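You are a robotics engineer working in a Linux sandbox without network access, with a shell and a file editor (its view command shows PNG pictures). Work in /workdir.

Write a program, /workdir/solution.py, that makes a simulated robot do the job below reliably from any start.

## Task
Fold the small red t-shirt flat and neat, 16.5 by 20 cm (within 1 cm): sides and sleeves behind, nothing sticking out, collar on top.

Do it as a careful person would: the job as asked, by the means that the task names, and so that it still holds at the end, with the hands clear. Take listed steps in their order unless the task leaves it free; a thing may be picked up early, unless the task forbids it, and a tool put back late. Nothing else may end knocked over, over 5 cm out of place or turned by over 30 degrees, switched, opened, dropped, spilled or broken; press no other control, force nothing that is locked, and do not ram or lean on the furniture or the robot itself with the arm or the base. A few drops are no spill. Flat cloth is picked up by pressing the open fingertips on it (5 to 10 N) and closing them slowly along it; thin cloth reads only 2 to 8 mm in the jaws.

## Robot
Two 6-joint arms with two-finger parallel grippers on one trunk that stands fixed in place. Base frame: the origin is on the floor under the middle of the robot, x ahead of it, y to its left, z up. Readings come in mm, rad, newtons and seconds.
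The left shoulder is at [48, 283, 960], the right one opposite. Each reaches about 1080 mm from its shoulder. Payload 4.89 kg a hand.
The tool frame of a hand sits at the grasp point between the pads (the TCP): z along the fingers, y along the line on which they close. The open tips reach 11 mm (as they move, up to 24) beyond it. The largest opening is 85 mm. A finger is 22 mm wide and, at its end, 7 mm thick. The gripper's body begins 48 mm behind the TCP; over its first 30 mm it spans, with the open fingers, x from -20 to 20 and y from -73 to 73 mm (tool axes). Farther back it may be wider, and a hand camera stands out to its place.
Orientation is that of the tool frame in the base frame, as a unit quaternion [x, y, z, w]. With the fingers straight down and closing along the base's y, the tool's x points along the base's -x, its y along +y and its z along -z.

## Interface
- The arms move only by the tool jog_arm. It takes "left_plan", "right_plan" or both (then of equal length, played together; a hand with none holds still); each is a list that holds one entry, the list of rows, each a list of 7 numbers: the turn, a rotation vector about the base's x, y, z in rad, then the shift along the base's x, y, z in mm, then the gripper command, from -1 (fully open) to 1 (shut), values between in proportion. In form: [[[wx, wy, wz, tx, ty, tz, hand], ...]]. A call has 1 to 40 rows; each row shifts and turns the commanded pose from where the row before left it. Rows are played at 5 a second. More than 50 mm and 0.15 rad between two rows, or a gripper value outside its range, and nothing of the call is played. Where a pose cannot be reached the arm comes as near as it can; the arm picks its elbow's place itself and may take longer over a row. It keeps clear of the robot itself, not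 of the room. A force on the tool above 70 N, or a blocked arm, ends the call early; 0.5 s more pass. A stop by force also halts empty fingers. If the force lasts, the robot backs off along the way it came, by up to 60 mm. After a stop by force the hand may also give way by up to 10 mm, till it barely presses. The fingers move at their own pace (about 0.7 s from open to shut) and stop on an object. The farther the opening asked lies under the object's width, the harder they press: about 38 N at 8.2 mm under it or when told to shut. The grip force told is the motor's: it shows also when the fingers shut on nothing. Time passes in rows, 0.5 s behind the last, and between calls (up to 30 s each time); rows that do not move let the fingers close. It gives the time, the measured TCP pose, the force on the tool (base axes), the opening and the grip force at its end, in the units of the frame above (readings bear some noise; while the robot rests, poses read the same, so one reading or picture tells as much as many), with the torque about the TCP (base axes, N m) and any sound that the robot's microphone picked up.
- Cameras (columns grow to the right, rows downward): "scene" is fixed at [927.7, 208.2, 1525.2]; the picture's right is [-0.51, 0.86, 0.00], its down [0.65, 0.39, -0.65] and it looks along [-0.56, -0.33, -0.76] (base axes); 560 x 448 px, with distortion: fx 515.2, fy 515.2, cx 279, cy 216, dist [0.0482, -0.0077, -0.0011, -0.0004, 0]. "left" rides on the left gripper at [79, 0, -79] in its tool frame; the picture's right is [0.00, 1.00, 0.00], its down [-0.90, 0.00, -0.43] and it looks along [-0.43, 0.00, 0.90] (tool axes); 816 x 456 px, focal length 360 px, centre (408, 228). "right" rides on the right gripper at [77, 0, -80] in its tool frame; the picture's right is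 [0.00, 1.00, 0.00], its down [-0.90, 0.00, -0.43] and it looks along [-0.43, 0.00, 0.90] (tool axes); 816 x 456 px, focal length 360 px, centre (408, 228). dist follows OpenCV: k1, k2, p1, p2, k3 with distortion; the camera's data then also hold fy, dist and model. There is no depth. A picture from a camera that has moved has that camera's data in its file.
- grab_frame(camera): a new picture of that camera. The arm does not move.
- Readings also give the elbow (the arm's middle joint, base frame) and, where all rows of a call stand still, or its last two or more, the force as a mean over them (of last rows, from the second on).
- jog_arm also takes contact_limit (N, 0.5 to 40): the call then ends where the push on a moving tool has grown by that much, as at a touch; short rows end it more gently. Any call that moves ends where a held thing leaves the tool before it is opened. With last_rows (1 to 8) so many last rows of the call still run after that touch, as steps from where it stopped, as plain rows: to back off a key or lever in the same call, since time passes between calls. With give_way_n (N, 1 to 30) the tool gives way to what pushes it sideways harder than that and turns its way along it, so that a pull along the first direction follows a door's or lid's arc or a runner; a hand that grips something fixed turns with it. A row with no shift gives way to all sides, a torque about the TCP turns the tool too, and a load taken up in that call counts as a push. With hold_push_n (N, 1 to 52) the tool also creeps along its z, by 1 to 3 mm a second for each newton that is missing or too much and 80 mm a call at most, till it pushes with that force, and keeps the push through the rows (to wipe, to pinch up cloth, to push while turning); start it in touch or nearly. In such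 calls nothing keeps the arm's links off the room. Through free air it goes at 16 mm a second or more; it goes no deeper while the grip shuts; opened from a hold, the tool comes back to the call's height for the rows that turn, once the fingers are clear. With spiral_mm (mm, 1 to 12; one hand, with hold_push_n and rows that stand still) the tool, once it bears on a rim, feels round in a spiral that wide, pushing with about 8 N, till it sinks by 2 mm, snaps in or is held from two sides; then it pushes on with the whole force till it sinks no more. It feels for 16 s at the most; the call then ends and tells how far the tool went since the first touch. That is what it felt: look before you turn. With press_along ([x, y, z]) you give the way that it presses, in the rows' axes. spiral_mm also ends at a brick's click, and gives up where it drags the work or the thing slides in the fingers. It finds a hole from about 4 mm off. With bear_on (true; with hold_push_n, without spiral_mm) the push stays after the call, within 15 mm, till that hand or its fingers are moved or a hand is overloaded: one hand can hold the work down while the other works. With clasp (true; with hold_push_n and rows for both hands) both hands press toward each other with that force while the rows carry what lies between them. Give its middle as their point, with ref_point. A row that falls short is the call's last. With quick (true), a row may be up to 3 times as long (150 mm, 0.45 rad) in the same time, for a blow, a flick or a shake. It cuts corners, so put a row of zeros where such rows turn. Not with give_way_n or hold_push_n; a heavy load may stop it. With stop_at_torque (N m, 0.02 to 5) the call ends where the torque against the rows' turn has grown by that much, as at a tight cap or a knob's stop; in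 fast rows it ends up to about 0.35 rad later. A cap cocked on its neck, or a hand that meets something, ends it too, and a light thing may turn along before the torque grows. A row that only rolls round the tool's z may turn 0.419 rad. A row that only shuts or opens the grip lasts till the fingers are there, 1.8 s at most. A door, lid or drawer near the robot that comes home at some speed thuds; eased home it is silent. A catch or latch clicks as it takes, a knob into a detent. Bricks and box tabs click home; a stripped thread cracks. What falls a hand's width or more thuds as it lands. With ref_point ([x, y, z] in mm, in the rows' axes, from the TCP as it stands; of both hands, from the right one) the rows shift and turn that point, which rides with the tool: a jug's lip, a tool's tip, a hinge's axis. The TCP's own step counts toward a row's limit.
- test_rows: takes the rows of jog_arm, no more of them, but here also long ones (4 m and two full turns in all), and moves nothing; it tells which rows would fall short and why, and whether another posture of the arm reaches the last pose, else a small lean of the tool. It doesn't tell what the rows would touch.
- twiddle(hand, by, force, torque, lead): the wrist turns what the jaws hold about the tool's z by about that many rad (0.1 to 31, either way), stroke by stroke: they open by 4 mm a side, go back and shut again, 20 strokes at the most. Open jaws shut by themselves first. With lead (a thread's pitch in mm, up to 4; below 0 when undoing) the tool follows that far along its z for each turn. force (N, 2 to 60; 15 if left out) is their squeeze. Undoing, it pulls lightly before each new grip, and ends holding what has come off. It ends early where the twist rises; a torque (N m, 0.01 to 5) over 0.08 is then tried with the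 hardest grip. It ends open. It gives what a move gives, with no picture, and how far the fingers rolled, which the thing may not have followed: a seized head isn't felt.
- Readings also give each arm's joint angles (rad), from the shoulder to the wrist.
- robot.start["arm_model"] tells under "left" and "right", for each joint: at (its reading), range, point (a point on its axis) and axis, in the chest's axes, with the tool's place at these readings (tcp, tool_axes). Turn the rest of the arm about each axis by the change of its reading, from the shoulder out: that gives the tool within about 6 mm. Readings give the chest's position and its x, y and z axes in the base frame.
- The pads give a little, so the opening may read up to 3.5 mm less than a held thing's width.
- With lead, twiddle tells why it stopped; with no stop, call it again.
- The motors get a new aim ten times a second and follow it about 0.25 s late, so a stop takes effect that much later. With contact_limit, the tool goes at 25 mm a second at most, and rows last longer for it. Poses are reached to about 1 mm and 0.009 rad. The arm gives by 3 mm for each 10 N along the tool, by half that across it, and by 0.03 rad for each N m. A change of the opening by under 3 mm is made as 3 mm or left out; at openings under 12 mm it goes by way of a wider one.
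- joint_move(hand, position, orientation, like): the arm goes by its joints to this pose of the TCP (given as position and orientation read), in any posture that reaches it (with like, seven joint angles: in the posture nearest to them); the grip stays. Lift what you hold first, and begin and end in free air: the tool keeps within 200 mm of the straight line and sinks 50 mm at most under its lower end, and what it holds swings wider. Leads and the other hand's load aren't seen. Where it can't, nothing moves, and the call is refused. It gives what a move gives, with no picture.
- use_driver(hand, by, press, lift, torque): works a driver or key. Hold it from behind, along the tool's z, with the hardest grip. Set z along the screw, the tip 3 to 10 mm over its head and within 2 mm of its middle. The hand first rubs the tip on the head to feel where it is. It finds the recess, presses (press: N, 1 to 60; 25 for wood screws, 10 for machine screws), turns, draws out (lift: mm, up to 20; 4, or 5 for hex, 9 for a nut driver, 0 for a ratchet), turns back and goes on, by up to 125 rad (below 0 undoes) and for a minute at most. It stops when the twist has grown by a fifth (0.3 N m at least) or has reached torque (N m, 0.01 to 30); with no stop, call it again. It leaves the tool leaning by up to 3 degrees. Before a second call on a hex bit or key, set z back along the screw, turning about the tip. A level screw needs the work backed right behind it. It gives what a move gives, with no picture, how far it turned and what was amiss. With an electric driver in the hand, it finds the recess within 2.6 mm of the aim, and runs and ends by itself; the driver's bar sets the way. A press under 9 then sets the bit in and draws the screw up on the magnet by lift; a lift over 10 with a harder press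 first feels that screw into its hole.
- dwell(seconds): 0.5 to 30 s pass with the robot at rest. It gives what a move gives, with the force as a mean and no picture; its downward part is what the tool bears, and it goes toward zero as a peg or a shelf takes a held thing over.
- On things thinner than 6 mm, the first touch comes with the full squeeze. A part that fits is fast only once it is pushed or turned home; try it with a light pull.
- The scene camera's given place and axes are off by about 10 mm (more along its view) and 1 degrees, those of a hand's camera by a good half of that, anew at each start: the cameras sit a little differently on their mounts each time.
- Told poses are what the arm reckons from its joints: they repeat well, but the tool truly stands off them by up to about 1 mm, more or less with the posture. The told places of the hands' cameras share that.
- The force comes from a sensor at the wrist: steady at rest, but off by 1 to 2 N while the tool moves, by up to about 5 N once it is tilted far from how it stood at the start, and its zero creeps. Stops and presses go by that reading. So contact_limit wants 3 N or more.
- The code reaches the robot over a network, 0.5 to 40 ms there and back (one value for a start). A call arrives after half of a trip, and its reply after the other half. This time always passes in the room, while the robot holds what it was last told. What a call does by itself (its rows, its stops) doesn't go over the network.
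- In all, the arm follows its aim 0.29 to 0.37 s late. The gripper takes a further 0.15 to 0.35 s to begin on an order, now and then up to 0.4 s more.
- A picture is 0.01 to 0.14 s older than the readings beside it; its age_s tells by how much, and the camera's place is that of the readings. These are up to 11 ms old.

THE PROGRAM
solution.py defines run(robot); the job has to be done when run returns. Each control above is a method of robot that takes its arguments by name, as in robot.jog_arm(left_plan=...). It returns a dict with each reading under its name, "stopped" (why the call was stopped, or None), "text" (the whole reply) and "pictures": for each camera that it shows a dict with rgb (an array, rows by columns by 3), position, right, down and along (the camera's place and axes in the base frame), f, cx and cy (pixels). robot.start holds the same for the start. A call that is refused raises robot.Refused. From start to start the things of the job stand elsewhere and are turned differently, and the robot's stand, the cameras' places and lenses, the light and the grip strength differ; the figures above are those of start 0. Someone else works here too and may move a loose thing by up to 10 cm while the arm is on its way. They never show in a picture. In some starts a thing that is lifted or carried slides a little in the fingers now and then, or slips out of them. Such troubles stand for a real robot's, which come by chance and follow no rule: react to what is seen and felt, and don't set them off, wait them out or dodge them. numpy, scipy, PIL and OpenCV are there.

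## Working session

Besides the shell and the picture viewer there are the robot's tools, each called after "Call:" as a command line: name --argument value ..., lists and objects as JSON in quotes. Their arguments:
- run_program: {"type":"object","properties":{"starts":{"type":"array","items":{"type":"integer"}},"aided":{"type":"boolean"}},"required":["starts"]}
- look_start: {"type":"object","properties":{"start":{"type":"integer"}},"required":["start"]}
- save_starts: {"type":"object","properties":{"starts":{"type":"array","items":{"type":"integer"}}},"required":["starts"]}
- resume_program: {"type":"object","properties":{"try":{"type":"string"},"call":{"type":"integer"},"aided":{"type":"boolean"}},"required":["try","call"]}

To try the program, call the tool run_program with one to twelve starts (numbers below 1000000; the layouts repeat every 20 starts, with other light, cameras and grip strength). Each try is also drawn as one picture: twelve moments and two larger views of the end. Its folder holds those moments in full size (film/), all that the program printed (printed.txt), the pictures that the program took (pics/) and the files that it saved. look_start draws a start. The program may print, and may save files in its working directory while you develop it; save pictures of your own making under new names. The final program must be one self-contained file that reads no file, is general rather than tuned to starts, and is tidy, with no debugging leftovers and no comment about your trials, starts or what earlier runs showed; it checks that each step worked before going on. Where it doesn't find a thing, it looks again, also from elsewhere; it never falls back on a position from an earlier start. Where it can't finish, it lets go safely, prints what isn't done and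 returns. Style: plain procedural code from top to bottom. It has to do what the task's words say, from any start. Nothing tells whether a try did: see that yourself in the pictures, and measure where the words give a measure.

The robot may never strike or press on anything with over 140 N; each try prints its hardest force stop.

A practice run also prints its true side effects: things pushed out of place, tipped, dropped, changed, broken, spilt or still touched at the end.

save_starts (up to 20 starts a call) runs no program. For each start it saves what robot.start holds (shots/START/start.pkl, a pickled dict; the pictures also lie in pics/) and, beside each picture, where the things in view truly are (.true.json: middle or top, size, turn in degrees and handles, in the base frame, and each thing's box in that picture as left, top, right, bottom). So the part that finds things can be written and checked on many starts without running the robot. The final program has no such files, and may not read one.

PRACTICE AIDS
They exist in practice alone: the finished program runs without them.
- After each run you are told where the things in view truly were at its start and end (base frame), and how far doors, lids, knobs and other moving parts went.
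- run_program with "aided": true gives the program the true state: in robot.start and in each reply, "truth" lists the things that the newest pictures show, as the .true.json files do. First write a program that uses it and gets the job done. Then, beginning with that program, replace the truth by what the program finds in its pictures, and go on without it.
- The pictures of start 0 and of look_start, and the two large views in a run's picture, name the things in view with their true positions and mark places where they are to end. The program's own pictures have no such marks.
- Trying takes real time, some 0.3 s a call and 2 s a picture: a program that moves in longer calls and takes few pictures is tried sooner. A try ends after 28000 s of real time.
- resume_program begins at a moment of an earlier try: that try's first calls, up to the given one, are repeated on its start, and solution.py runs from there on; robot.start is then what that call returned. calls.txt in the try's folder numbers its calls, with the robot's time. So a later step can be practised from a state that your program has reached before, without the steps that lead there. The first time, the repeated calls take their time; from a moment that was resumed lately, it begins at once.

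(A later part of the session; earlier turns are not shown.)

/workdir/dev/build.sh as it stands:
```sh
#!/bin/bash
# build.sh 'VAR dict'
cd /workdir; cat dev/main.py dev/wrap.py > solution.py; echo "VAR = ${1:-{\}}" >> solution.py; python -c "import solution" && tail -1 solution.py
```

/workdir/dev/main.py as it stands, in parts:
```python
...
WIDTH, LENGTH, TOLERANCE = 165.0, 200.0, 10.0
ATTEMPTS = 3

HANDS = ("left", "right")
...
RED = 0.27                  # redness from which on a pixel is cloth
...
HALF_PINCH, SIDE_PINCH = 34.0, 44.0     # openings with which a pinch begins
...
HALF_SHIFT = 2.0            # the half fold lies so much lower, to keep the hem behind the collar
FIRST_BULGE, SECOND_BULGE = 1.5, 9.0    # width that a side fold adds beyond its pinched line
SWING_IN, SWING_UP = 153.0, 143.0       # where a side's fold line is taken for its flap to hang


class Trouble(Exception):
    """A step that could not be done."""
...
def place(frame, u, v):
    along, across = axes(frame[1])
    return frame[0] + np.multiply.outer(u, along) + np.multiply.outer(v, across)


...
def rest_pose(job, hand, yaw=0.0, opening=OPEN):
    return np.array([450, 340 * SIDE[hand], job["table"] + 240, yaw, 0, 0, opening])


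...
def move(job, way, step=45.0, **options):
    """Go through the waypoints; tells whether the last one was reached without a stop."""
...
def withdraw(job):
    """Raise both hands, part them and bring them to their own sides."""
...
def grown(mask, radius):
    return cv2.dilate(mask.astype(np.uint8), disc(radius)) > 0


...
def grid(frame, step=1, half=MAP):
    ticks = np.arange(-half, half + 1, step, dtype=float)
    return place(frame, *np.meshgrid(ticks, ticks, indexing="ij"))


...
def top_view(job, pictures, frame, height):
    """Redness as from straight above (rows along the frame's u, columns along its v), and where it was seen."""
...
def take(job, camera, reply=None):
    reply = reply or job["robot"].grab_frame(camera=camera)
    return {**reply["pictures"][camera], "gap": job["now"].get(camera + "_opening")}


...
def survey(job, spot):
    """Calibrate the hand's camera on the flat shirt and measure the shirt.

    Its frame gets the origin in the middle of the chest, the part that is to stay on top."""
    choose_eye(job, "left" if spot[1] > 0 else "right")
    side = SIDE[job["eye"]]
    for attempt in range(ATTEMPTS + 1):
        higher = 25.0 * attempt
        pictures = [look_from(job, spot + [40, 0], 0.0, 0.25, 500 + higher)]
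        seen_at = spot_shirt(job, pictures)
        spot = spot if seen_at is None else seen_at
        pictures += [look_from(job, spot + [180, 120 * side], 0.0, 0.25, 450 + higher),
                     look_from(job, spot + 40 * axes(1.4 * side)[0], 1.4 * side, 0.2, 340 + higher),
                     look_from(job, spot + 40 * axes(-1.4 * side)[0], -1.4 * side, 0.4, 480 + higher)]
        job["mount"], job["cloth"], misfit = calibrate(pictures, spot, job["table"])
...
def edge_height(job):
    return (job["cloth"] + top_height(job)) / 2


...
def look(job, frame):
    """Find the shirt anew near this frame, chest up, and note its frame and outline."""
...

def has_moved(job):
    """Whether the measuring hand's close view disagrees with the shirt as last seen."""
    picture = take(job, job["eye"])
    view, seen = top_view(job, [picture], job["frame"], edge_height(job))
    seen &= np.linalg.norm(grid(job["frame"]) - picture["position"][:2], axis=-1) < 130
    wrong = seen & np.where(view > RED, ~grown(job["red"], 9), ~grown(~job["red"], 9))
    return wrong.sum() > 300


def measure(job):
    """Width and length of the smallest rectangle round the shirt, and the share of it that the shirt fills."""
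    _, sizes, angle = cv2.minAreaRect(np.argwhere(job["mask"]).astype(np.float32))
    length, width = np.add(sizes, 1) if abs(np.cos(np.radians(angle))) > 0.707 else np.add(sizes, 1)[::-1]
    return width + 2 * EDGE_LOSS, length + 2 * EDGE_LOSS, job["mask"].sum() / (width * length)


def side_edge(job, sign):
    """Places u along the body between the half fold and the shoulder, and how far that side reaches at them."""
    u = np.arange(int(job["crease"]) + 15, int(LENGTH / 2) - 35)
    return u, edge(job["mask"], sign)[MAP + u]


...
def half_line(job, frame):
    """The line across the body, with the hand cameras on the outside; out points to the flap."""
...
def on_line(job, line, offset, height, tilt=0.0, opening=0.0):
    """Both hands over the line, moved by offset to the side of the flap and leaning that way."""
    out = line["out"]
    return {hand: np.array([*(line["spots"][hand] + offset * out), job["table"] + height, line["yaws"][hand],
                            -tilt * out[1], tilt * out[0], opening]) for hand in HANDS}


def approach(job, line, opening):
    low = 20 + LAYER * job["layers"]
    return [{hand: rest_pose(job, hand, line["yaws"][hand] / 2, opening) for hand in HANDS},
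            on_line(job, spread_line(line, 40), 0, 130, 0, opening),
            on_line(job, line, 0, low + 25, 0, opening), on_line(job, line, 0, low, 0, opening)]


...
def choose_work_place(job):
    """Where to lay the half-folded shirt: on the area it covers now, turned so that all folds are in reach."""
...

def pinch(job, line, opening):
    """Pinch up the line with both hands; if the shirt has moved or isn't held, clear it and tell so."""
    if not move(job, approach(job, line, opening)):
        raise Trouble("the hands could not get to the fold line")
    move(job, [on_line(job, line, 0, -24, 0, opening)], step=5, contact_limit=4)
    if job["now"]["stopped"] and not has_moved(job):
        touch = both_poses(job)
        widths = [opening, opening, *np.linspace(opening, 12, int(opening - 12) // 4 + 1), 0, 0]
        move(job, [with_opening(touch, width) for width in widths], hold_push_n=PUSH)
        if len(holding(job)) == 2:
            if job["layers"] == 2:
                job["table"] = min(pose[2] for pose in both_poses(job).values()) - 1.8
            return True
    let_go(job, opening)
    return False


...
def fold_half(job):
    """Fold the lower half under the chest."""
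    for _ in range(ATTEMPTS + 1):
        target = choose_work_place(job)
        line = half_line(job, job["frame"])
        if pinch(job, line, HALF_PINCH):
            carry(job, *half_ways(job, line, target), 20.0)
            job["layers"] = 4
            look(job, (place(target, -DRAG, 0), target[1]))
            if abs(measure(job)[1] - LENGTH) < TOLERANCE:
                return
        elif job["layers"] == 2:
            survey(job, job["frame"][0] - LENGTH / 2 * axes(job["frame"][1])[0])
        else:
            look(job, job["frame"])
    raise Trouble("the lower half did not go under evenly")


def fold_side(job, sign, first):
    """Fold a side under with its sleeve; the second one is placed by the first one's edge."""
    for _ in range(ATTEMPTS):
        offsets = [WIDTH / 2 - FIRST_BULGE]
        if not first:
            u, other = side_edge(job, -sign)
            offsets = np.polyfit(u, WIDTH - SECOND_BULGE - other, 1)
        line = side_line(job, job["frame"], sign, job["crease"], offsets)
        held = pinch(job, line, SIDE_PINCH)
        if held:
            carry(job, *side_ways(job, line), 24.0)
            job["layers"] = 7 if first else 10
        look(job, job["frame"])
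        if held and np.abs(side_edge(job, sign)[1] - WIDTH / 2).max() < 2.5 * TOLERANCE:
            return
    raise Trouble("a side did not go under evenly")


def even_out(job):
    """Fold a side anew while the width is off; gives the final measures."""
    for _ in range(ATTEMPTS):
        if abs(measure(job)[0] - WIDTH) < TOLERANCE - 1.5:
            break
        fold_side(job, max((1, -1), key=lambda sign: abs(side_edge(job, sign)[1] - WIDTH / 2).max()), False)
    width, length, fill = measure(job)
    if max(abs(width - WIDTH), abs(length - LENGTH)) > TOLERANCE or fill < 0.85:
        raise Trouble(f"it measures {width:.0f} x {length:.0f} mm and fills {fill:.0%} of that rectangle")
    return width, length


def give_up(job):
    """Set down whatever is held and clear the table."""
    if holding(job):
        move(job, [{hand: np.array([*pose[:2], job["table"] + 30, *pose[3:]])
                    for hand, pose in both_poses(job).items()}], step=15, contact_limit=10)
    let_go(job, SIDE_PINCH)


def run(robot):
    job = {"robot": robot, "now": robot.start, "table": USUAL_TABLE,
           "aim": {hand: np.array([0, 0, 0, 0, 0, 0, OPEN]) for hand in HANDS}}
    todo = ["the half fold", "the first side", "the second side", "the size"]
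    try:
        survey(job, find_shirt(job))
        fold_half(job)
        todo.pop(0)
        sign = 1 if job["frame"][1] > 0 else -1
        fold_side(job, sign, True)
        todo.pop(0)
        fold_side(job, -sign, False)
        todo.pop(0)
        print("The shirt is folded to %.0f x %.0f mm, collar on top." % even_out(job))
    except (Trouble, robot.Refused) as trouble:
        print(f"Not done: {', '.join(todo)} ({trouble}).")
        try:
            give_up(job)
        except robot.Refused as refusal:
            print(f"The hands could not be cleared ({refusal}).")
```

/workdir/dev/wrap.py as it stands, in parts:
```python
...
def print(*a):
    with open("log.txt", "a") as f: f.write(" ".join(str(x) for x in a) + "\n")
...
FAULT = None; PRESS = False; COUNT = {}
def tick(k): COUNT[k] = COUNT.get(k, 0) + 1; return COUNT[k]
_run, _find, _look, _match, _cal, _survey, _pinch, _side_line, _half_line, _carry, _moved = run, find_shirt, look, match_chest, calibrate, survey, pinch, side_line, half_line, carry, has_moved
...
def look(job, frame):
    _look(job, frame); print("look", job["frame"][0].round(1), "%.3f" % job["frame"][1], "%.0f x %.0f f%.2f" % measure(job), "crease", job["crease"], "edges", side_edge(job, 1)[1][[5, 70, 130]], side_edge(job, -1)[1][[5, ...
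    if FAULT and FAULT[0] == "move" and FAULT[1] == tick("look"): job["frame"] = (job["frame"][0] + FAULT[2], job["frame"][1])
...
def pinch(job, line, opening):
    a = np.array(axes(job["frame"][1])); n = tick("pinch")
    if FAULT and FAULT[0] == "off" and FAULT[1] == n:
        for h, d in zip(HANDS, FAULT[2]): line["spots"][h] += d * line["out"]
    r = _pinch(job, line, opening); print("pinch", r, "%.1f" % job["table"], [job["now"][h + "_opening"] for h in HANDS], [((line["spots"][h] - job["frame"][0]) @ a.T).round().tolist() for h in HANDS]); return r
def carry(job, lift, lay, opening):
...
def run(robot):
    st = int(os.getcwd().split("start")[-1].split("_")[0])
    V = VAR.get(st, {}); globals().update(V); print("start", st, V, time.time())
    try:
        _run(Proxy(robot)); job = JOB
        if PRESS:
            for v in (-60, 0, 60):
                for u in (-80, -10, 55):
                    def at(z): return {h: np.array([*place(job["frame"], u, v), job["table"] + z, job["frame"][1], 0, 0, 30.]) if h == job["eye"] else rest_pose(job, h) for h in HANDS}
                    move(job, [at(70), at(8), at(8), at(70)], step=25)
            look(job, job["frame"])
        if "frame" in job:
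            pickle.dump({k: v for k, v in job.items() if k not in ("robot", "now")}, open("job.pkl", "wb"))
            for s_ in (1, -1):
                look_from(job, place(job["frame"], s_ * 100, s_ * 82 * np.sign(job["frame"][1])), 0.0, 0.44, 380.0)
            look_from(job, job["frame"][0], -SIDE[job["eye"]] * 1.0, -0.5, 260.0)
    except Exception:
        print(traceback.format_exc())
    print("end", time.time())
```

```bash
cd /workdir && cp dev/main.py dev/main_v2.py && python - <<'EOF'
import re
s=open('dev/main.py').read()

s=s.replace('''FIRST_BULGE, SECOND_BULGE = 1.5, 9.0    # width''','''FIRST_BULGE, SECOND_BULGE = 2.0, 10.5   # width''')
s=s.replace('''SWING_IN, SWING_UP = 153.0, 143.0       # where a side's fold line is taken for its flap to hang
''','''SWING_IN, SWING_UP = 153.0, 143.0       # where a side's fold line is taken for its flap to hang
PATS_U, PATS_V = (-75, -25, 25, 70), (-55, 0, 55)       # places of the pats, from the middle
PAT_HEIGHT, PAT_OPENING = 8.0, 30.0
''')

s=s.replace('''def has_moved(job):
    """Whether the measuring hand's close view disagrees with the shirt as last seen."""
    picture = take(job, job["eye"])
    view, seen = top_view(job, [picture], job["frame"], edge_height(job))
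    seen &= np.linalg.norm(grid(job["frame"]) - picture["position"][:2], axis=-1) < 130
    wrong = seen & np.where(view > RED, ~grown(job["red"], 9), ~grown(~job["red"], 9))
    return wrong.sum() > 300
''','''def has_moved(job):
    """Whether the measuring hand's view from where it is disagrees with the shirt as last seen."""
    picture = take(job, job["eye"])
    view, seen = top_view(job, [picture], job["frame"], edge_height(job))
    reach = max(130, 0.9 * (picture["position"][2] - job["table"]))
    seen &= np.linalg.norm(grid(job["frame"]) - picture["position"][:2], axis=-1) < reach
    wrong = seen & np.where(view > RED, ~grown(job["red"], 9), ~grown(~job["red"], 9))
    return wrong.sum() > 300
''')

s=s.replace('''def pinch(job, line, opening):
    """Pinch up the line with both hands; if the shirt has moved or isn't held, clear it and tell so."""
    if not move(job, approach(job, line, opening)):
        raise Trouble("the hands could not get to the fold line")
    move(job, [on_line(job, line, 0, -24, 0, opening)], step=5, contact_limit=4)
    if job["now"]["stopped"] and not has_moved(job):
        touch''','''def touch_down(job, line, opening, wary):
    """Set the open fingertips on the line; when wary, only while the shirt stays where it was seen."""
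    way = approach(job, line, opening)
    if not move(job, way[:2]):
        raise Trouble("the hands could not get over the fold line")
    if wary and has_moved(job) or not move(job, way[2:]):
        return False
    move(job, [on_line(job, line, 0, -24, 0, opening)], step=5, contact_limit=4)
    return bool(job["now"]["stopped"]) and not (wary and has_moved(job))


def pinch(job, line, opening, wary):
    """Pinch up the line with both hands; if the shirt has moved or isn't held, clear it and tell so."""
    if touch_down(job, line, opening, wary):
        touch''')

s=s.replace('''    for _ in range(ATTEMPTS + 1):
        target = choose_work_place(job)
        line = half_line(job, job["frame"])
        if pinch(job, line, HALF_PINCH):''','''    for attempt in range(ATTEMPTS):
        target = choose_work_place(job)
        line = half_line(job, job["frame"])
        if pinch(job, line, HALF_PINCH, attempt < 2):''')
s=s.replace('''    for _ in range(ATTEMPTS):
        offsets = [WIDTH / 2 - FIRST_BULGE]''','''    for attempt in range(ATTEMPTS):
        offsets = [WIDTH / 2 - FIRST_BULGE]''')
s=s.replace("held = pinch(job, line, SIDE_PINCH)","held = pinch(job, line, SIDE_PINCH, attempt < 2)")
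s=s.replace("if held and np.abs(side_edge(job, sign)[1] - WIDTH / 2).max() < 2.5 * TOLERANCE:","if held and side_edge(job, sign)[1].max() < WIDTH / 2 + 2.5 * TOLERANCE:")
s=s.replace("ATTEMPTS = 3","ATTEMPTS = 4").replace("for attempt in range(ATTEMPTS + 1):","for attempt in range(ATTEMPTS):")

a=s.index("def even_out(job):"); b=s.index("def give_up(job):")
s=s[:a]+'''def pat_flat(job):
    """Press the folded shirt flat with the fingertips, spot by spot."""
    middle = (grid(job["frame"])[job["mask"]].mean(0), job["frame"][1])
    way = []
    for u in PATS_U:
        for v in PATS_V:
            for height in (60, PAT_HEIGHT, PAT_HEIGHT, 60):
                pose = np.array([*place(middle, u, v), job["table"] + height, middle[1], 0, 0, PAT_OPENING])
                way.append({hand: pose if hand == job["eye"] else rest_pose(job, hand) for hand in HANDS})
    if not move(job, way, step=27):
        withdraw(job)
    look(job, job["frame"])


def finish(job):
    """Pat the shirt flat, fold a side anew while it is too wide, and give its final measures."""
    pat_flat(job)
    for _ in range(ATTEMPTS - 1):
        if measure(job)[0] > WIDTH + TOLERANCE - 1:
            fold_side(job, max((1, -1), key=lambda sign: side_edge(job, sign)[1].max()), False)
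            pat_flat(job)
    width, length, fill = measure(job)
    if max(abs(width - WIDTH), abs(length - LENGTH)) > TOLERANCE or fill < 0.85:
        raise Trouble(f"it measures {width:.0f} x {length:.0f} mm and fills {fill:.0%} of that rectangle")
    return width, length


'''+s[b:]
s=s.replace("% even_out(job))","% finish(job))")
open('dev/main.py','w').write(s)

w=open('dev/wrap.py').read()
w=w.replace('side_edge(job, 1)[1][[5, 70, 130]], side_edge(job, -1)[1][[5, 70, 130]]','side_edge(job, 1)[1][[5, 70, -5]], side_edge(job, -1)[1][[5, 70, -5]]')
a=w.index("def has_moved(job):"); b=w.index("def pinch(")
w=w[:a]+'''def has_moved(job):
    picture = take(job, job["eye"])
    view, seen = top_view(job, [picture], job["frame"], edge_height(job))
    reach = max(130, 0.9 * (picture["position"][2] - job["table"]))
    seen &= np.linalg.norm(grid(job["frame"]) - picture["position"][:2], axis=-1) < reach
    wrong = seen & np.where(view > RED, ~grown(job["red"], 9), ~grown(~job["red"], 9))
    np.savez_compressed("mv%d.npz" % tick("mv"), view=view > RED, seen=seen, red=job["red"])
    print("moved?", wrong.sum(), int(reach)); return wrong.sum() > 300 and FAULT is not None
'''+w[b:]
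w=w.replace("def pinch(job, line, opening):","def pinch(job, line, opening, wary):").replace("_pinch(job, line, opening)","_pinch(job, line, opening, wary)")
a=w.index("        if PRESS:"); b=w.index('        if "frame" in job:')
w=w[:a]+w[b:]
open('dev/wrap.py','w').write(w)
EOF
dev/build.sh '{**{s:dict() for s in (120,128,131,133)}, **{s:dict(PAT_HEIGHT=5.0) for s in (135,136,139,126)}, **{s:dict(PATS_U=(-80,-42,-4,34,72),PATS_V=(-52,-26,26,52), PAT_OPENING=44.0,PAT_HEIGHT=6.0) for s in (122,137,138,123)}}'
```

```text
VAR = {**{s:dict() for s in (120,128,131,133)}, **{s:dict(PAT_HEIGHT=5.0) for s in (135,136,139,126)}, **{s:dict(PATS_U=(-80,-42,-4,34,72),PATS_V=(-52,-26,26,52), PAT_OPENING=44.0,PAT_HEIGHT=6.0) for s in (122,137,138,123)}}
```

Call:
run_program --starts '[120,128,131,133,135,136,139,126,122,137,138,123]' --aided true

```text
start 120: the program ran to its end; ended at 154 s after 58 calls; force stops 0; side effects: none; picture: runs/015_start120/film.png
truly, at the start (base frame, mm): small red t-shirt middle [567.0, 31.0, 742.0], its own corners (two of the hem, then the upper outer ends) [[333.0, 132.0, 742.0], [401.0, -162.0, 742.0], [717.0, -171.0, 743.0], [613.0, 278.0, 743.0]], the middle of its top edge [742.0, 71.0, 742.0], 100% lying open
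truly, at the end (base frame, mm): small red t-shirt middle [530.0, 21.0, 751.0], its own corners (two of the hem, then the upper outer ends) [[579.0, 110.0, 742.0], [587.0, 80.0, 741.0], [531.0, 40.0, 745.0], [549.0, 0.0, 741.0]], the middle of its top edge [608.0, 83.0, 750.0], 28% lying open

start 128: the program ran to its end; ended at 157 s after 58 calls; force stops 0; side effects: none; picture: runs/015_start128/film.png
truly, at the start (base frame, mm): small red t-shirt middle [500.0, -15.0, 742.0], its own corners (two of the hem, then the upper outer ends) [[305.0, 149.0, 742.0], [286.0, -151.0, 742.0], [586.0, -251.0, 743.0], [615.0, 209.0, 743.0]], the middle of its top edge [680.0, -26.0, 742.0], 100% lying open; yellow gumdrop middle [950.0, -185.0, 750.0], turned 0.0 degrees
truly, at the end (base frame, mm): small red t-shirt middle [469.0, 0.0, 751.0], its own corners (two of the hem, then the upper outer ends) [[548.0, -53.0, 742.0], [529.0, -79.0, 746.0], [492.0, 14.0, 741.0], [457.0, -35.0, 749.0]], the middle of its top edge [538.0, -66.0, 749.0], 28% lying open

start 131: the program ran to its end; ended at 150 s after 58 calls; force stops 0; side effects: none; picture: runs/015_start131/film.png
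truly, at the start (base frame, mm): small red t-shirt middle [466.0, -1.0, 742.0], its own corners (two of the hem, then the upper outer ends) [[239.0, 113.0, 742.0], [289.0, -184.0, 742.0], [604.0, -212.0, 743.0], [527.0, 242.0, 743.0]], the middle of its top edge [643.0, 29.0, 742.0], 100% lying open
truly, at the end (base frame, mm): small red t-shirt middle [432.0, -17.0, 751.0], its own corners (two of the hem, then the upper outer ends) [[492.0, 44.0, 741.0], [499.0, 25.0, 751.0], [420.0, 5.0, 749.0], [473.0, -35.0, 741.0]], the middle of its top edge [502.0, 51.0, 751.0], 27% lying open

start 133: the program ran to its end; ended at 212 s after 75 calls; force stops 0; side effects: none; picture: runs/015_start133/film.png
truly, at the start (base frame, mm): small red t-shirt middle [465.0, -23.0, 742.0], its own corners (two of the hem, then the upper outer ends) [[246.0, 107.0, 742.0], [276.0, -193.0, 743.0], [588.0, -241.0, 743.0], [542.0, 217.0, 743.0]], the middle of its top edge [644.0, -4.0, 742.0], 100% lying open
truly, at the end (base frame, mm): small red t-shirt middle [425.0, -18.0, 750.0], its own corners (two of the hem, then the upper outer ends) [[513.0, -67.0, 742.0], [470.0, -78.0, 741.0], [455.0, -7.0, 752.0], [462.0, -11.0, 752.0]], the middle of its top edge [497.0, -81.0, 744.0], 28% lying open

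start 135: the program ran to its end; ended at 215 s after 77 calls; force stops 0; side effects: none; picture: runs/015_start135/film.png
truly, at the start (base frame, mm): small red t-shirt middle [465.0, -25.0, 742.0], its own corners (two of the hem, then the upper outer ends) [[276.0, 146.0, 742.0], [246.0, -154.0, 742.0], [542.0, -264.0, 743.0], [588.0, 194.0, 743.0]], the middle of its top edge [644.0, -43.0, 742.0], 100% lying open
truly, at the end (base frame, mm): small red t-shirt middle [425.0, -17.0, 751.0], its own corners (two of the hem, then the upper outer ends) [[511.0, -70.0, 742.0], [470.0, -81.0, 742.0], [455.0, -11.0, 754.0], [453.0, -7.0, 751.0]], the middle of its top edge [493.0, -83.0, 747.0], 27% lying open

start 136: the program ran to its end; ended at 160 s after 59 calls; force stops 0; side effects: none; picture: runs/015_start136/film.png
truly, at the start (base frame, mm): small red t-shirt middle [444.0, 24.0, 742.0], its own corners (two of the hem, then the upper outer ends) [[224.0, 152.0, 742.0], [257.0, -148.0, 743.0], [569.0, -193.0, 743.0], [519.0, 264.0, 743.0]], the middle of its top edge [623.0, 44.0, 742.0], 100% lying open; yellow gumdrop middle [950.0, -135.0, 750.0], turned 0.0 degrees
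truly, at the end (base frame, mm): small red t-shirt middle [413.0, 8.0, 751.0], its own corners (two of the hem, then the upper outer ends) [[474.0, 82.0, 741.0], [474.0, 40.0, 742.0], [391.0, 49.0, 749.0], [434.0, -7.0, 741.0]], the middle of its top edge [482.0, 75.0, 754.0], 28% lying open

start 139: the program ran to its end; ended at 160 s after 59 calls; force stops 0; side effects: none; picture: runs/015_start139/film.png
truly, at the start (base frame, mm): small red t-shirt middle [495.0, 19.0, 742.0], its own corners (two of the hem, then the upper outer ends) [[259.0, 111.0, 742.0], [337.0, -180.0, 742.0], [653.0, -177.0, 743.0], [533.0, 268.0, 743.0]], the middle of its top edge [670.0, 66.0, 742.0], 100% lying open; window gable middle [1010.0, 27.0, 792.0], turned 0.0 degrees
truly, at the end (base frame, mm): small red t-shirt middle [463.0, 7.0, 752.0], its own corners (two of the hem, then the upper outer ends) [[526.0, 77.0, 742.0], [533.0, 35.0, 747.0], [475.0, 18.0, 750.0], [483.0, -1.0, 741.0]], the middle of its top edge [536.0, 71.0, 751.0], 27% lying open

start 126: the program ran to its end; ended at 157 s after 59 calls; force stops 0; side effects: none; picture: runs/015_start126/film.png
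truly, at the start (base frame, mm): small red t-shirt middle [487.0, 9.0, 742.0], its own corners (two of the hem, then the upper outer ends) [[294.0, 175.0, 742.0], [271.0, -125.0, 742.0], [570.0, -228.0, 743.0], [605.0, 231.0, 743.0]], the middle of its top edge [666.0, -4.0, 742.0], 100% lying open
truly, at the end (base frame, mm): small red t-shirt middle [455.0, 23.0, 752.0], its own corners (two of the hem, then the upper outer ends) [[541.0, -33.0, 742.0], [509.0, -34.0, 742.0], [491.0, 36.0, 741.0], [444.0, -1.0, 755.0]], the middle of its top edge [520.0, -50.0, 753.0], 26% lying open

start 122: the program ran to its end; ended at 236 s after 77 calls; force stops 0; side effects: none; picture: runs/015_start122/film.png
truly, at the start (base frame, mm): small red t-shirt middle [473.0, -41.0, 742.0], its own corners (two of the hem, then the upper outer ends) [[264.0, 104.0, 742.0], [272.0, -197.0, 742.0], [580.0, -268.0, 743.0], [567.0, 192.0, 743.0]], the middle of its top edge [653.0, -36.0, 742.0], 100% lying open
truly, at the end (base frame, mm): small red t-shirt middle [431.0, -35.0, 751.0], its own corners (two of the hem, then the upper outer ends) [[491.0, -84.0, 742.0], [492.0, -96.0, 742.0], [452.0, -6.0, 752.0], [403.0, -59.0, 741.0]], the middle of its top edge [513.0, -100.0, 743.0], 28% lying open

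start 137: the program ran to its end; ended at 167 s after 59 calls; force stops 0; side effects: none; picture: runs/015_start137/film.png
truly, at the start (base frame, mm): small red t-shirt middle [572.0, 34.0, 742.0], its own corners (two of the hem, then the upper outer ends) [[391.0, 213.0, 742.0], [347.0, -85.0, 742.0], [638.0, -208.0, 743.0], [705.0, 247.0, 743.0]], the middle of its top edge [750.0, 8.0, 742.0], 100% lying open
truly, at the end (base frame, mm): small red t-shirt middle [542.0, 18.0, 751.0], its own corners (two of the hem, then the upper outer ends) [[606.0, 90.0, 742.0], [604.0, 77.0, 742.0], [526.0, 48.0, 749.0], [582.0, -7.0, 741.0]], the middle of its top edge [614.0, 87.0, 752.0], 27% lying open

start 138: the program ran to its end; ended at 161 s after 59 calls; force stops 0; side effects: none; picture: runs/015_start138/film.png
truly, at the start (base frame, mm): small red t-shirt middle [455.0, -12.0, 742.0], its own corners (two of the hem, then the upper outer ends) [[218.0, 80.0, 742.0], [297.0, -211.0, 742.0], [613.0, -208.0, 743.0], [493.0, 237.0, 743.0]], the middle of its top edge [629.0, 35.0, 742.0], 100% lying open
truly, at the end (base frame, mm): small red t-shirt middle [417.0, -25.0, 751.0], its own corners (two of the hem, then the upper outer ends) [[463.0, 46.0, 742.0], [493.0, -1.0, 747.0], [417.0, 0.0, 748.0], [423.0, -22.0, 741.0]], the middle of its top edge [490.0, 38.0, 745.0], 29% lying open

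start 123: the program ran to its end; ended at 171 s after 59 calls; force stops 0; side effects: none; picture: runs/015_start123/film.png
truly, at the start (base frame, mm): small red t-shirt middle [489.0, 60.0, 742.0], its own corners (two of the hem, then the upper outer ends) [[252.0, 154.0, 742.0], [329.0, -138.0, 742.0], [645.0, -137.0, 743.0], [528.0, 308.0, 743.0]], the middle of its top edge [663.0, 106.0, 742.0], 100% lying open
truly, at the end (base frame, mm): small red t-shirt middle [452.0, 46.0, 751.0], its own corners (two of the hem, then the upper outer ends) [[483.0, 107.0, 743.0], [504.0, 105.0, 742.0], [434.0, 64.0, 745.0], [484.0, 39.0, 741.0]], the middle of its top edge [529.0, 111.0, 747.0], 28% lying open
```

```bash
cd /workdir && SV=0 python dev/fin.py "runs/015_*"; for d in runs/015_*; do echo "== $d"; grep -E "^(look|pinch|Not|The|Trace)" $d/log.txt | cut -c1-170; grep -E "^moved" $d/log.txt | tr '\n' ' '; echo; grep -oE "'top_z': [0-9.]+" $d/log.txt | cut -d' ' -f2 | uniq | tr '\n' ' '; echo; done
```

```text
120 {} own 164x206 f0.91 hull 165x207 f0.90 med 161 T 769.0 [[82, 37, 2], [68, 10, 1], [0, 19, 5], [-14, -23, 1], [85, -2, 10]]
122 {'PATS_U': (-80, -42, -4, 34, 72), 'PATS_V': (-52, -26, 26, 52), 'PAT_OPENING': 44.0, 'PAT_HEIGHT': 6.0} own 172x204 f0.90 hull 172x206 f0.90 med 164 T 776.0 [[57, -2, 2], [66, -10, 2], [-23, 31, 12], [-26, -41, 1], [84, 0, 3]]
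123 {'PATS_U': (-80, -42, -4, 34, 72), 'PATS_V': (-52, -26, 26, 52), 'PAT_OPENING': 44.0, 'PAT_HEIGHT': 6.0} own 169x207 f0.90 hull 171x207 f0.90 med 166 T 766.0 [[49, 28, 3], [63, 12, 2], [-16, 32, 5], [2, -21, 1], [85, -1, 7]]
126 {'PAT_HEIGHT': 5.0} own 161x198 f0.90 hull 163x199 f0.89 med 154 T 773.0 [[87, 32, 2], [67, 8, 2], [3, 41, 1], [-1, -18, 15], [86, 5, 13]]
128 {} own 172x202 f0.91 hull 174x202 f0.90 med 164 T 766.0 [[84, 16, 2], [88, -16, 6], [-3, 26, 1], [5, -34, 9], [85, 0, 9]]
131 {} own 163x204 f0.92 hull 165x204 f0.91 med 158 T 769.0 [[71, 0, 1], [62, -19, 11], [-7, 25, 9], [1, -41, 1], [83, -3, 11]]
133 {} own 171x204 f0.92 hull 173x206 f0.91 med 166 T 767.0 [[86, 24, 2], [61, -13, 1], [3, 31, 12], [11, 32, 12], [83, 3, 4]]
135 {'PAT_HEIGHT': 5.0} own 163x200 f0.92 hull 166x204 f0.90 med 156 T 772.0 [[88, 20, 2], [64, -15, 2], [7, 29, 14], [3, 30, 11], [83, -2, 7]]
136 {'PAT_HEIGHT': 5.0} own 168x204 f0.91 hull 170x202 f0.92 med 164 T 768.0 [[83, 10, 1], [54, -20, 2], [1, 44, 9], [-8, -26, 1], [84, -1, 14]]
137 {'PATS_U': (-80, -42, -4, 34, 72), 'PATS_V': (-52, -26, 26, 52), 'PAT_OPENING': 44.0, 'PAT_HEIGHT': 6.0} own 156x204 f0.92 hull 157x207 f0.92 med 155 T 768.0 [[82, 5, 2], [71, -3, 2], [-4, 32, 9], [-4, -47, 1], [86, -3, 12]]
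138 {'PATS_U': (-80, -42, -4, 34, 72), 'PATS_V': (-52, -26, 26, 52), 'PAT_OPENING': 44.0, 'PAT_HEIGHT': 6.0} own 173x205 f0.92 hull 174x205 f0.92 med 167 T 769.0 [[69, 24, 2], [58, -31, 7], [4, 23, 8], [-7, 3, 1], [83, 0, 5]]
139 {'PAT_HEIGHT': 5.0} own 168x200 f0.92 hull 169x200 f0.92 med 160 T 774.0 [[83, 10, 2], [59, -25, 7], [5, 2, 10], [-2, -17, 1], [86, -1, 11]]
== runs/015_start120
pinch True 740.2 [4.4, 3.6] [[-102.0, 109.0], [-102.0, -109.0]]
look [550.   21.5] 0.750 381 x 204 f0.76 crease -95.5 edges [148.5 191.5 139.5] [144.5 138.5 147.5]
pinch True 740.2 [6.5, 6.8] [[53.0, 80.0], [-75.0, 80.0]]
look [538.3  31.1] 0.759 273 x 205 f0.79 crease -96.5 edges [81.5 82.5 84.5] [145.5 151.5 144.5]
pinch True 740.2 [6.8, 6.5] [[53.0, -69.0], [-77.0, -73.0]]
look [543.9  26.7] 0.750 160 x 204 f0.91 crease -101.5 edges [83.5 83.5 83.5] [72.5 71.5 70.5]
look [543.9  26.7] 0.750 164 x 206 f0.91 crease -102.5 edges [84.5 85.5 84.5] [75.5 72.5 73.5]
The shirt is folded to 164 x 206 mm, collar on top.
moved? 0 211 moved? 0 130 moved? 0 211 moved? 0 130 moved? 0 211 moved? 0 130 
749.0 748.0 764.0 776.0 780.0 769.0 
== runs/015_start122
pinch True 740.8 [3.7, 4.1] [[-102.0, 108.0], [-102.0, -108.0]]
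look [455.  -34.5] -0.741 390 x 208 f0.75 crease -103.5 edges [147.5 139.5 138.5] [148.5 196.5 139.5]
pinch True 740.8 [4.4, 6.3] [[-84.0, -81.0], [53.0, -80.0]]
look [440.  -47.8] -0.785 266 x 214 f0.77 crease -107.5 edges [145.5 156.5 120.5] [73.5 75.5 72.5]
pinch True 740.8 [7.0, 6.3] [[-87.0, 79.0], [53.0, 81.0]]
look [454.1 -37.6] -0.733 171 x 205 f0.90 crease -105.5 edges [75.5 74.5 71.5] [85.5 89.5 91.5]
look [456.2 -36.7] -0.715 179 x 204 f0.91 crease -108.5 edges [78.5 75.5 71.5] [88.5 97.5 93.5]
pinch True 740.8 [7.8, 5.9] [[-89.0, -76.0], [53.0, -82.0]]
look [448.9 -43.6] -0.706 170 x 206 f0.88 crease -107.5 edges [77.5 72.5 66.5] [86.5 89.5 82.5]
look [449. -45.] -0.715 172 x 204 f0.90 crease -108.5 edges [79.5 75.5 71.5] [82.5 89.5 83.5]
The shirt is folded to 172 x 204 mm, collar on top.
moved? 0 211 moved? 0 130 moved? 0 209 moved? 0 130 moved? 30 210 moved? 0 130 moved? 0 209 moved? 70 130 
749.0 748.0 763.0 780.0 781.0 778.0 770.0 783.0 776.0 
== runs/015_start123
pinch True 740.6 [4.4, 4.4] [[-102.0, 108.0], [-102.0, -109.0]]
look [473.2  49.6] 0.741 383 x 204 f0.76 crease -96.5 edges [148.5 189.5 134.5] [151.5 143.5 144.5]
pinch True 740.6 [6.8, 7.3] [[53.0, 80.0], [-77.0, 80.0]]
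look [459.5  60.1] 0.759 273 x 203 f0.80 crease -101.5 edges [77.5 78.5 82.5] [145.5 152.5 144.5]
pinch True 740.6 [7.3, 7.3] [[54.0, -72.0], [-82.0, -78.0]]
look [469.2  51.4] 0.741 168 x 204 f0.90 crease -103.5 edges [83.5 87.5 92.5] [79.5 73.5 65.5]
look [467.6  52.7] 0.776 169 x 207 f0.90 crease -104.5 edges [84.5 88.5 91.5] [79.5 75.5 70.5]
The shirt is folded to 169 x 207 mm, collar on top.
moved? 0 211 moved? 0 130 moved? 1 211 moved? 0 130 moved? 0 211 moved? 0 130 
749.0 748.0 767.0 763.0 778.0 766.0 
== runs/015_start126
pinch True 740.4 [5.1, 3.7] [[-102.0, 109.0], [-102.0, -108.0]]
look [469.9  15.8] -0.759 384 x 204 f0.78 crease -95.5 edges [148.5 150.5 138.5] [150.5 192.5 141.5]
pinch True 740.4 [8.2, 7.5] [[-76.0, -80.0], [52.0, -81.0]]
look [456.8   4.9] -0.785 268 x 203 f0.81 crease -95.5 edges [143.5 168.5 135.5] [78.5 75.5 75.5]
pinch True 740.4 [8.5, 6.8] [[-76.0, 77.0], [52.0, 80.0]]
look [458.8  13.2] -0.846 156 x 200 f0.90 crease -95.5 edges [75.5 79.5 82.5] [63.5 66.5 69.5]
look [458.6  10.4] -0.837 161 x 198 f0.90 crease -95.5 edges [78.5 81.5 86.5] [66.5 68.5 71.5]
The shirt is folded to 161 x 198 mm, collar on top.
moved? 0 210 moved? 0 130 moved? 0 211 moved? 0 130 moved? 476 211 moved? 33 130 
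749.0 748.0 764.0 772.0 771.0 781.0 773.0 
== runs/015_start128
pinch True 740.4 [4.3, 4.0] [[-102.0, 110.0], [-102.0, -110.0]]
look [484.   -4.6] -0.759 387 x 206 f0.78 crease -97.5 edges [145.5 150.5 144.5] [149.5 190.5 140.5]
pinch True 740.4 [6.3, 6.9] [[-78.0, -80.0], [53.0, -81.0]]
look [472.8 -13.5] -0.715 266 x 204 f0.82 crease -97.5 edges [147.5 155.5 139.5] [76.5 77.5 78.5]
pinch True 740.4 [7.6, 6.3] [[-77.0, 78.0], [53.0, 77.0]]
look [477.   -6.4] -0.759 170 x 203 f0.90 crease -98.5 edges [79.5 81.5 83.5] [73.5 77.5 81.5]
look [476.3  -7.1] -0.759 172 x 202 f0.91 crease -99.5 edges [80.5 83.5 86.5] [75.5 79.5 82.5]
The shirt is folded to 172 x 202 mm, collar on top.
moved? 0 210 moved? 0 130 moved? 0 211 moved? 0 130 moved? 32 211 moved? 16 130 
749.0 748.0 768.0 766.0 771.0 770.0 772.0 766.0 
== runs/015_start131
pinch True 740.8 [3.7, 4.1] [[-102.0, 109.0], [-102.0, -108.0]]
look [451.5  -9.7] 0.767 385 x 208 f0.77 crease -101.5 edges [146.5 199.5 149.5] [148.5 143.5 135.5]
pinch True 740.8 [6.7, 7.8] [[54.0, 80.0], [-81.0, 80.0]]
look [438.9  -2.4] 0.767 269 x 206 f0.81 crease -102.5 edges [79.5 79.5 82.5] [143.5 150.5 127.5]
pinch True 740.8 [6.7, 7.8] [[54.0, -73.0], [-82.0, -76.0]]
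look [442.7  -7.2] 0.811 160 x 205 f0.91 crease -104.5 edges [73.5 74.5 78.5] [75.5 76.5 76.5]
look [442.7  -7.2] 0.811 163 x 204 f0.92 crease -105.5 edges [74.5 77.5 82.5] [77.5 77.5 77.5]
The shirt is folded to 163 x 204 mm, collar on top.
moved? 0 211 moved? 0 130 moved? 0 211 moved? 0 130 moved? 0 211 moved? 0 130 
749.0 748.0 768.0 767.0 770.0 769.0 778.0 769.0 
== runs/015_start133
pinch True 740.7 [3.6, 4.0] [[-102.0, 110.0], [-102.0, -109.0]]
look [449.1 -13.3] -0.759 382 x 206 f0.76 crease -97.5 edges [133.5 138.5 137.5] [148.5 194.5 139.5]
pinch True 740.7 [6.1, 6.1] [[-78.0, -80.0], [54.0, -81.0]]
look [438.5 -19.9] -0.706 265 x 203 f0.81 crease -98.5 edges [146.5 140.5 137.5] [79.5 82.5 79.5]
pinch True 740.7 [4.3, 5.0] [[-78.0, 73.0], [53.0, 74.0]]
look [441.2 -18.3] -0.733 174 x 203 f0.89 crease -96.5 edges [72.5 76.5 79.5] [90.5 92.5 82.5]
look [440.5 -19. ] -0.724 180 x 200 f0.90 crease -97.5 edges [76.5 79.5 81.5] [92.5 95.5 84.5]
pinch True 740.7 [6.5, 5.0] [[-77.0, -78.0], [54.0, -73.0]]
look [431.8 -27.3] -0.724 167 x 203 f0.92 crease -100.5 edges [76.5 78.5 83.5] [81.5 82.5 80.5]
look [432.6 -28. ] -0.724 171 x 204 f0.92 crease -103.5 edges [76.5 79.5 84.5] [83.5 85.5 82.5]
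The shirt is folded to 171 x 204 mm, collar on top.
moved? 0 210 moved? 0 130 moved? 0 210 moved? 0 130 moved? 4 209 moved? 0 130 moved? 0 209 moved? 67 130 
749.0 748.0 765.0 775.0 782.0 771.0 766.0 775.0 767.0 
== runs/015_start135
pinch True 740.6 [3.6, 3.6] [[-102.0, 110.0], [-102.0, -110.0]]
look [450.2 -13.4] -0.750 380 x 206 f0.76 crease -98.5 edges [140.5 128.5 140.5] [149.5 190.5 136.5]
pinch True 740.6 [7.3, 6.7] [[-78.0, -80.0], [52.0, -81.0]]
look [437.7 -24.9] -0.776 270 x 204 f0.80 crease -99.5 edges [144.5 150.5 136.5] [83.5 83.5 76.5]
pinch True 740.6 [6.4, 6.4] [[-80.0, 68.0], [53.0, 77.0]]
look [440.  -21.4] -0.802 172 x 202 f0.89 crease -100.5 edges [70.5 76.5 83.5] [81.5 85.5 84.5]
look [438.6 -21.4] -0.794 174 x 200 f0.91 crease -99.5 edges [75.5 80.5 85.5] [82.5 86.5 85.5]
pinch True 740.6 [5.9, 5.9] [[-79.0, -80.0], [53.0, -69.0]]
look [430.4 -27.5] -0.698 157 x 203 f0.92 crease -99.5 edges [77.5 77.5 77.5] [69.5 72.5 75.5]
look [431.2 -28.2] -0.706 163 x 200 f0.92 crease -101.0 edges [77.5 78.5 83.5] [72.5 74.5 76.5]
The shirt is folded to 163 x 200 mm, collar on top.
moved? 0 209 moved? 0 130 moved? 38 210 moved? 0 130 moved? 0 211 moved? 1 130 moved? 0 210 moved? 0 130 
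749.0 748.0 769.0 776.0 778.0 766.0 765.0 777.0 772.0 
== runs/015_start136
pinch True 740.8 [3.1, 4.5] [[-102.0, 110.0], [-102.0, -109.0]]
look [427.1  12.6] 0.750 379 x 205 f0.78 crease -98.5 edges [150.5 194.5 143.5] [146.5 131.5 139.5]
pinch True 740.8 [6.4, 6.7] [[52.0, 81.0], [-78.0, 80.0]]
look [416.7  23.4] 0.767 260 x 204 f0.80 crease -101.5 edges [77.5 78.5 79.5] [142.5 142.5 121.5]
pinch True 740.8 [5.9, 6.7] [[52.0, -75.0], [-81.0, -77.0]]
look [420.8  17.6] 0.785 162 x 208 f0.91 crease -100.5 edges [77.5 78.5 79.5] [78.5 79.5 79.5]
look [421.5  16.9] 0.776 168 x 204 f0.91 crease -100.5 edges [78.5 80.5 82.5] [81.5 81.5 81.5]
The shirt is folded to 168 x 204 mm, collar on top.
moved? 0 211 moved? 0 130 moved? 0 211 moved? 0 130 moved? 0 210 moved? 0 130 
749.0 748.0 766.0 768.0 774.0 768.0 
== runs/015_start137
pinch True 740.6 [3.9, 4.8] [[-102.0, 108.0], [-102.0, -108.0]]
look [556.3  24.7] 0.741 384 x 204 f0.76 crease -95.5 edges [148.5 190.5 133.5] [145.5 140.5 145.5]
pinch True 740.6 [7.5, 7.5] [[52.0, 81.0], [-75.0, 80.0]]
look [544.1  36.5] 0.750 272 x 204 f0.79 crease -96.5 edges [77.5 78.5 81.5] [144.5 157.5 144.5]
pinch True 740.6 [7.5, 8.1] [[53.0, -75.0], [-77.0, -78.0]]
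look [551.6  28.4] 0.776 154 x 204 f0.92 crease -99.5 edges [73.5 71.5 73.5] [77.5 76.5 76.5]
look [551.6  28.4] 0.785 156 x 204 f0.92 crease -101.5 edges [75.5 74.5 74.5] [78.5 77.5 77.5]
The shirt is folded to 156 x 204 mm, collar on top.
moved? 0 211 moved? 0 130 moved? 3 211 moved? 28 130 moved? 0 211 moved? 0 130 
749.0 748.0 769.0 765.0 770.0 769.0 776.0 768.0 
== runs/015_start138
pinch True 740.0 [4.1, 4.3] [[-102.0, 108.0], [-102.0, -108.0]]
look [437.2 -23.5] 0.759 385 x 206 f0.76 crease -100.5 edges [149.5 195.5 141.5] [144.5 146.5 133.5]
pinch True 740.0 [4.9, 7.2] [[52.0, 81.0], [-80.0, 80.0]]
look [428.2 -16.9] 0.724 268 x 205 f0.80 crease -103.5 edges [79.5 82.5 86.5] [143.5 146.5 127.5]
pinch True 740.0 [4.9, 6.7] [[52.0, -68.0], [-83.0, -75.0]]
look [429.5 -18.4] 0.759 166 x 207 f0.92 crease -105.5 edges [82.5 84.5 90.5] [77.5 75.5 71.5]
look [430.2 -19.1] 0.767 173 x 205 f0.92 crease -107.5 edges [84.5 88.5 93.5] [78.5 77.5 75.5]
The shirt is folded to 173 x 205 mm, collar on top.
moved? 0 209 moved? 0 130 moved? 0 210 moved? 0 130 moved? 99 210 moved? 0 130 
749.0 748.0 765.0 773.0 777.0 769.0 
== runs/015_start139
pinch True 740.3 [4.4, 4.4] [[-102.0, 110.0], [-102.0, -109.0]]
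look [478.7   8.9] 0.750 382 x 206 f0.78 crease -97.5 edges [150.5 189.5 141.5] [148.5 147.5 141.5]
pinch True 740.3 [4.4, 7.3] [[53.0, 81.0], [-77.0, 80.0]]
look [467.   18.5] 0.767 270 x 204 f0.81 crease -98.5 edges [80.5 80.5 77.5] [143.5 163.5 130.5]
pinch True 740.3 [6.8, 6.4] [[52.0, -75.0], [-78.0, -74.0]]
look [472.7  11.5] 0.750 164 x 202 f0.91 crease -98.5 edges [80.5 82.5 85.5] [69.5 72.5 75.5]
look [472.8  12.9] 0.759 168 x 200 f0.92 crease -98.5 edges [80.5 83.5 85.5] [74.5 75.5 78.5]
The shirt is folded to 168 x 200 mm, collar on top.
moved? 0 211 moved? 0 130 moved? 77 210 moved? 0 130 moved? 0 210 moved? 0 130 
749.0 748.0 769.0 768.0 770.0 769.0 781.0 774.0 
```

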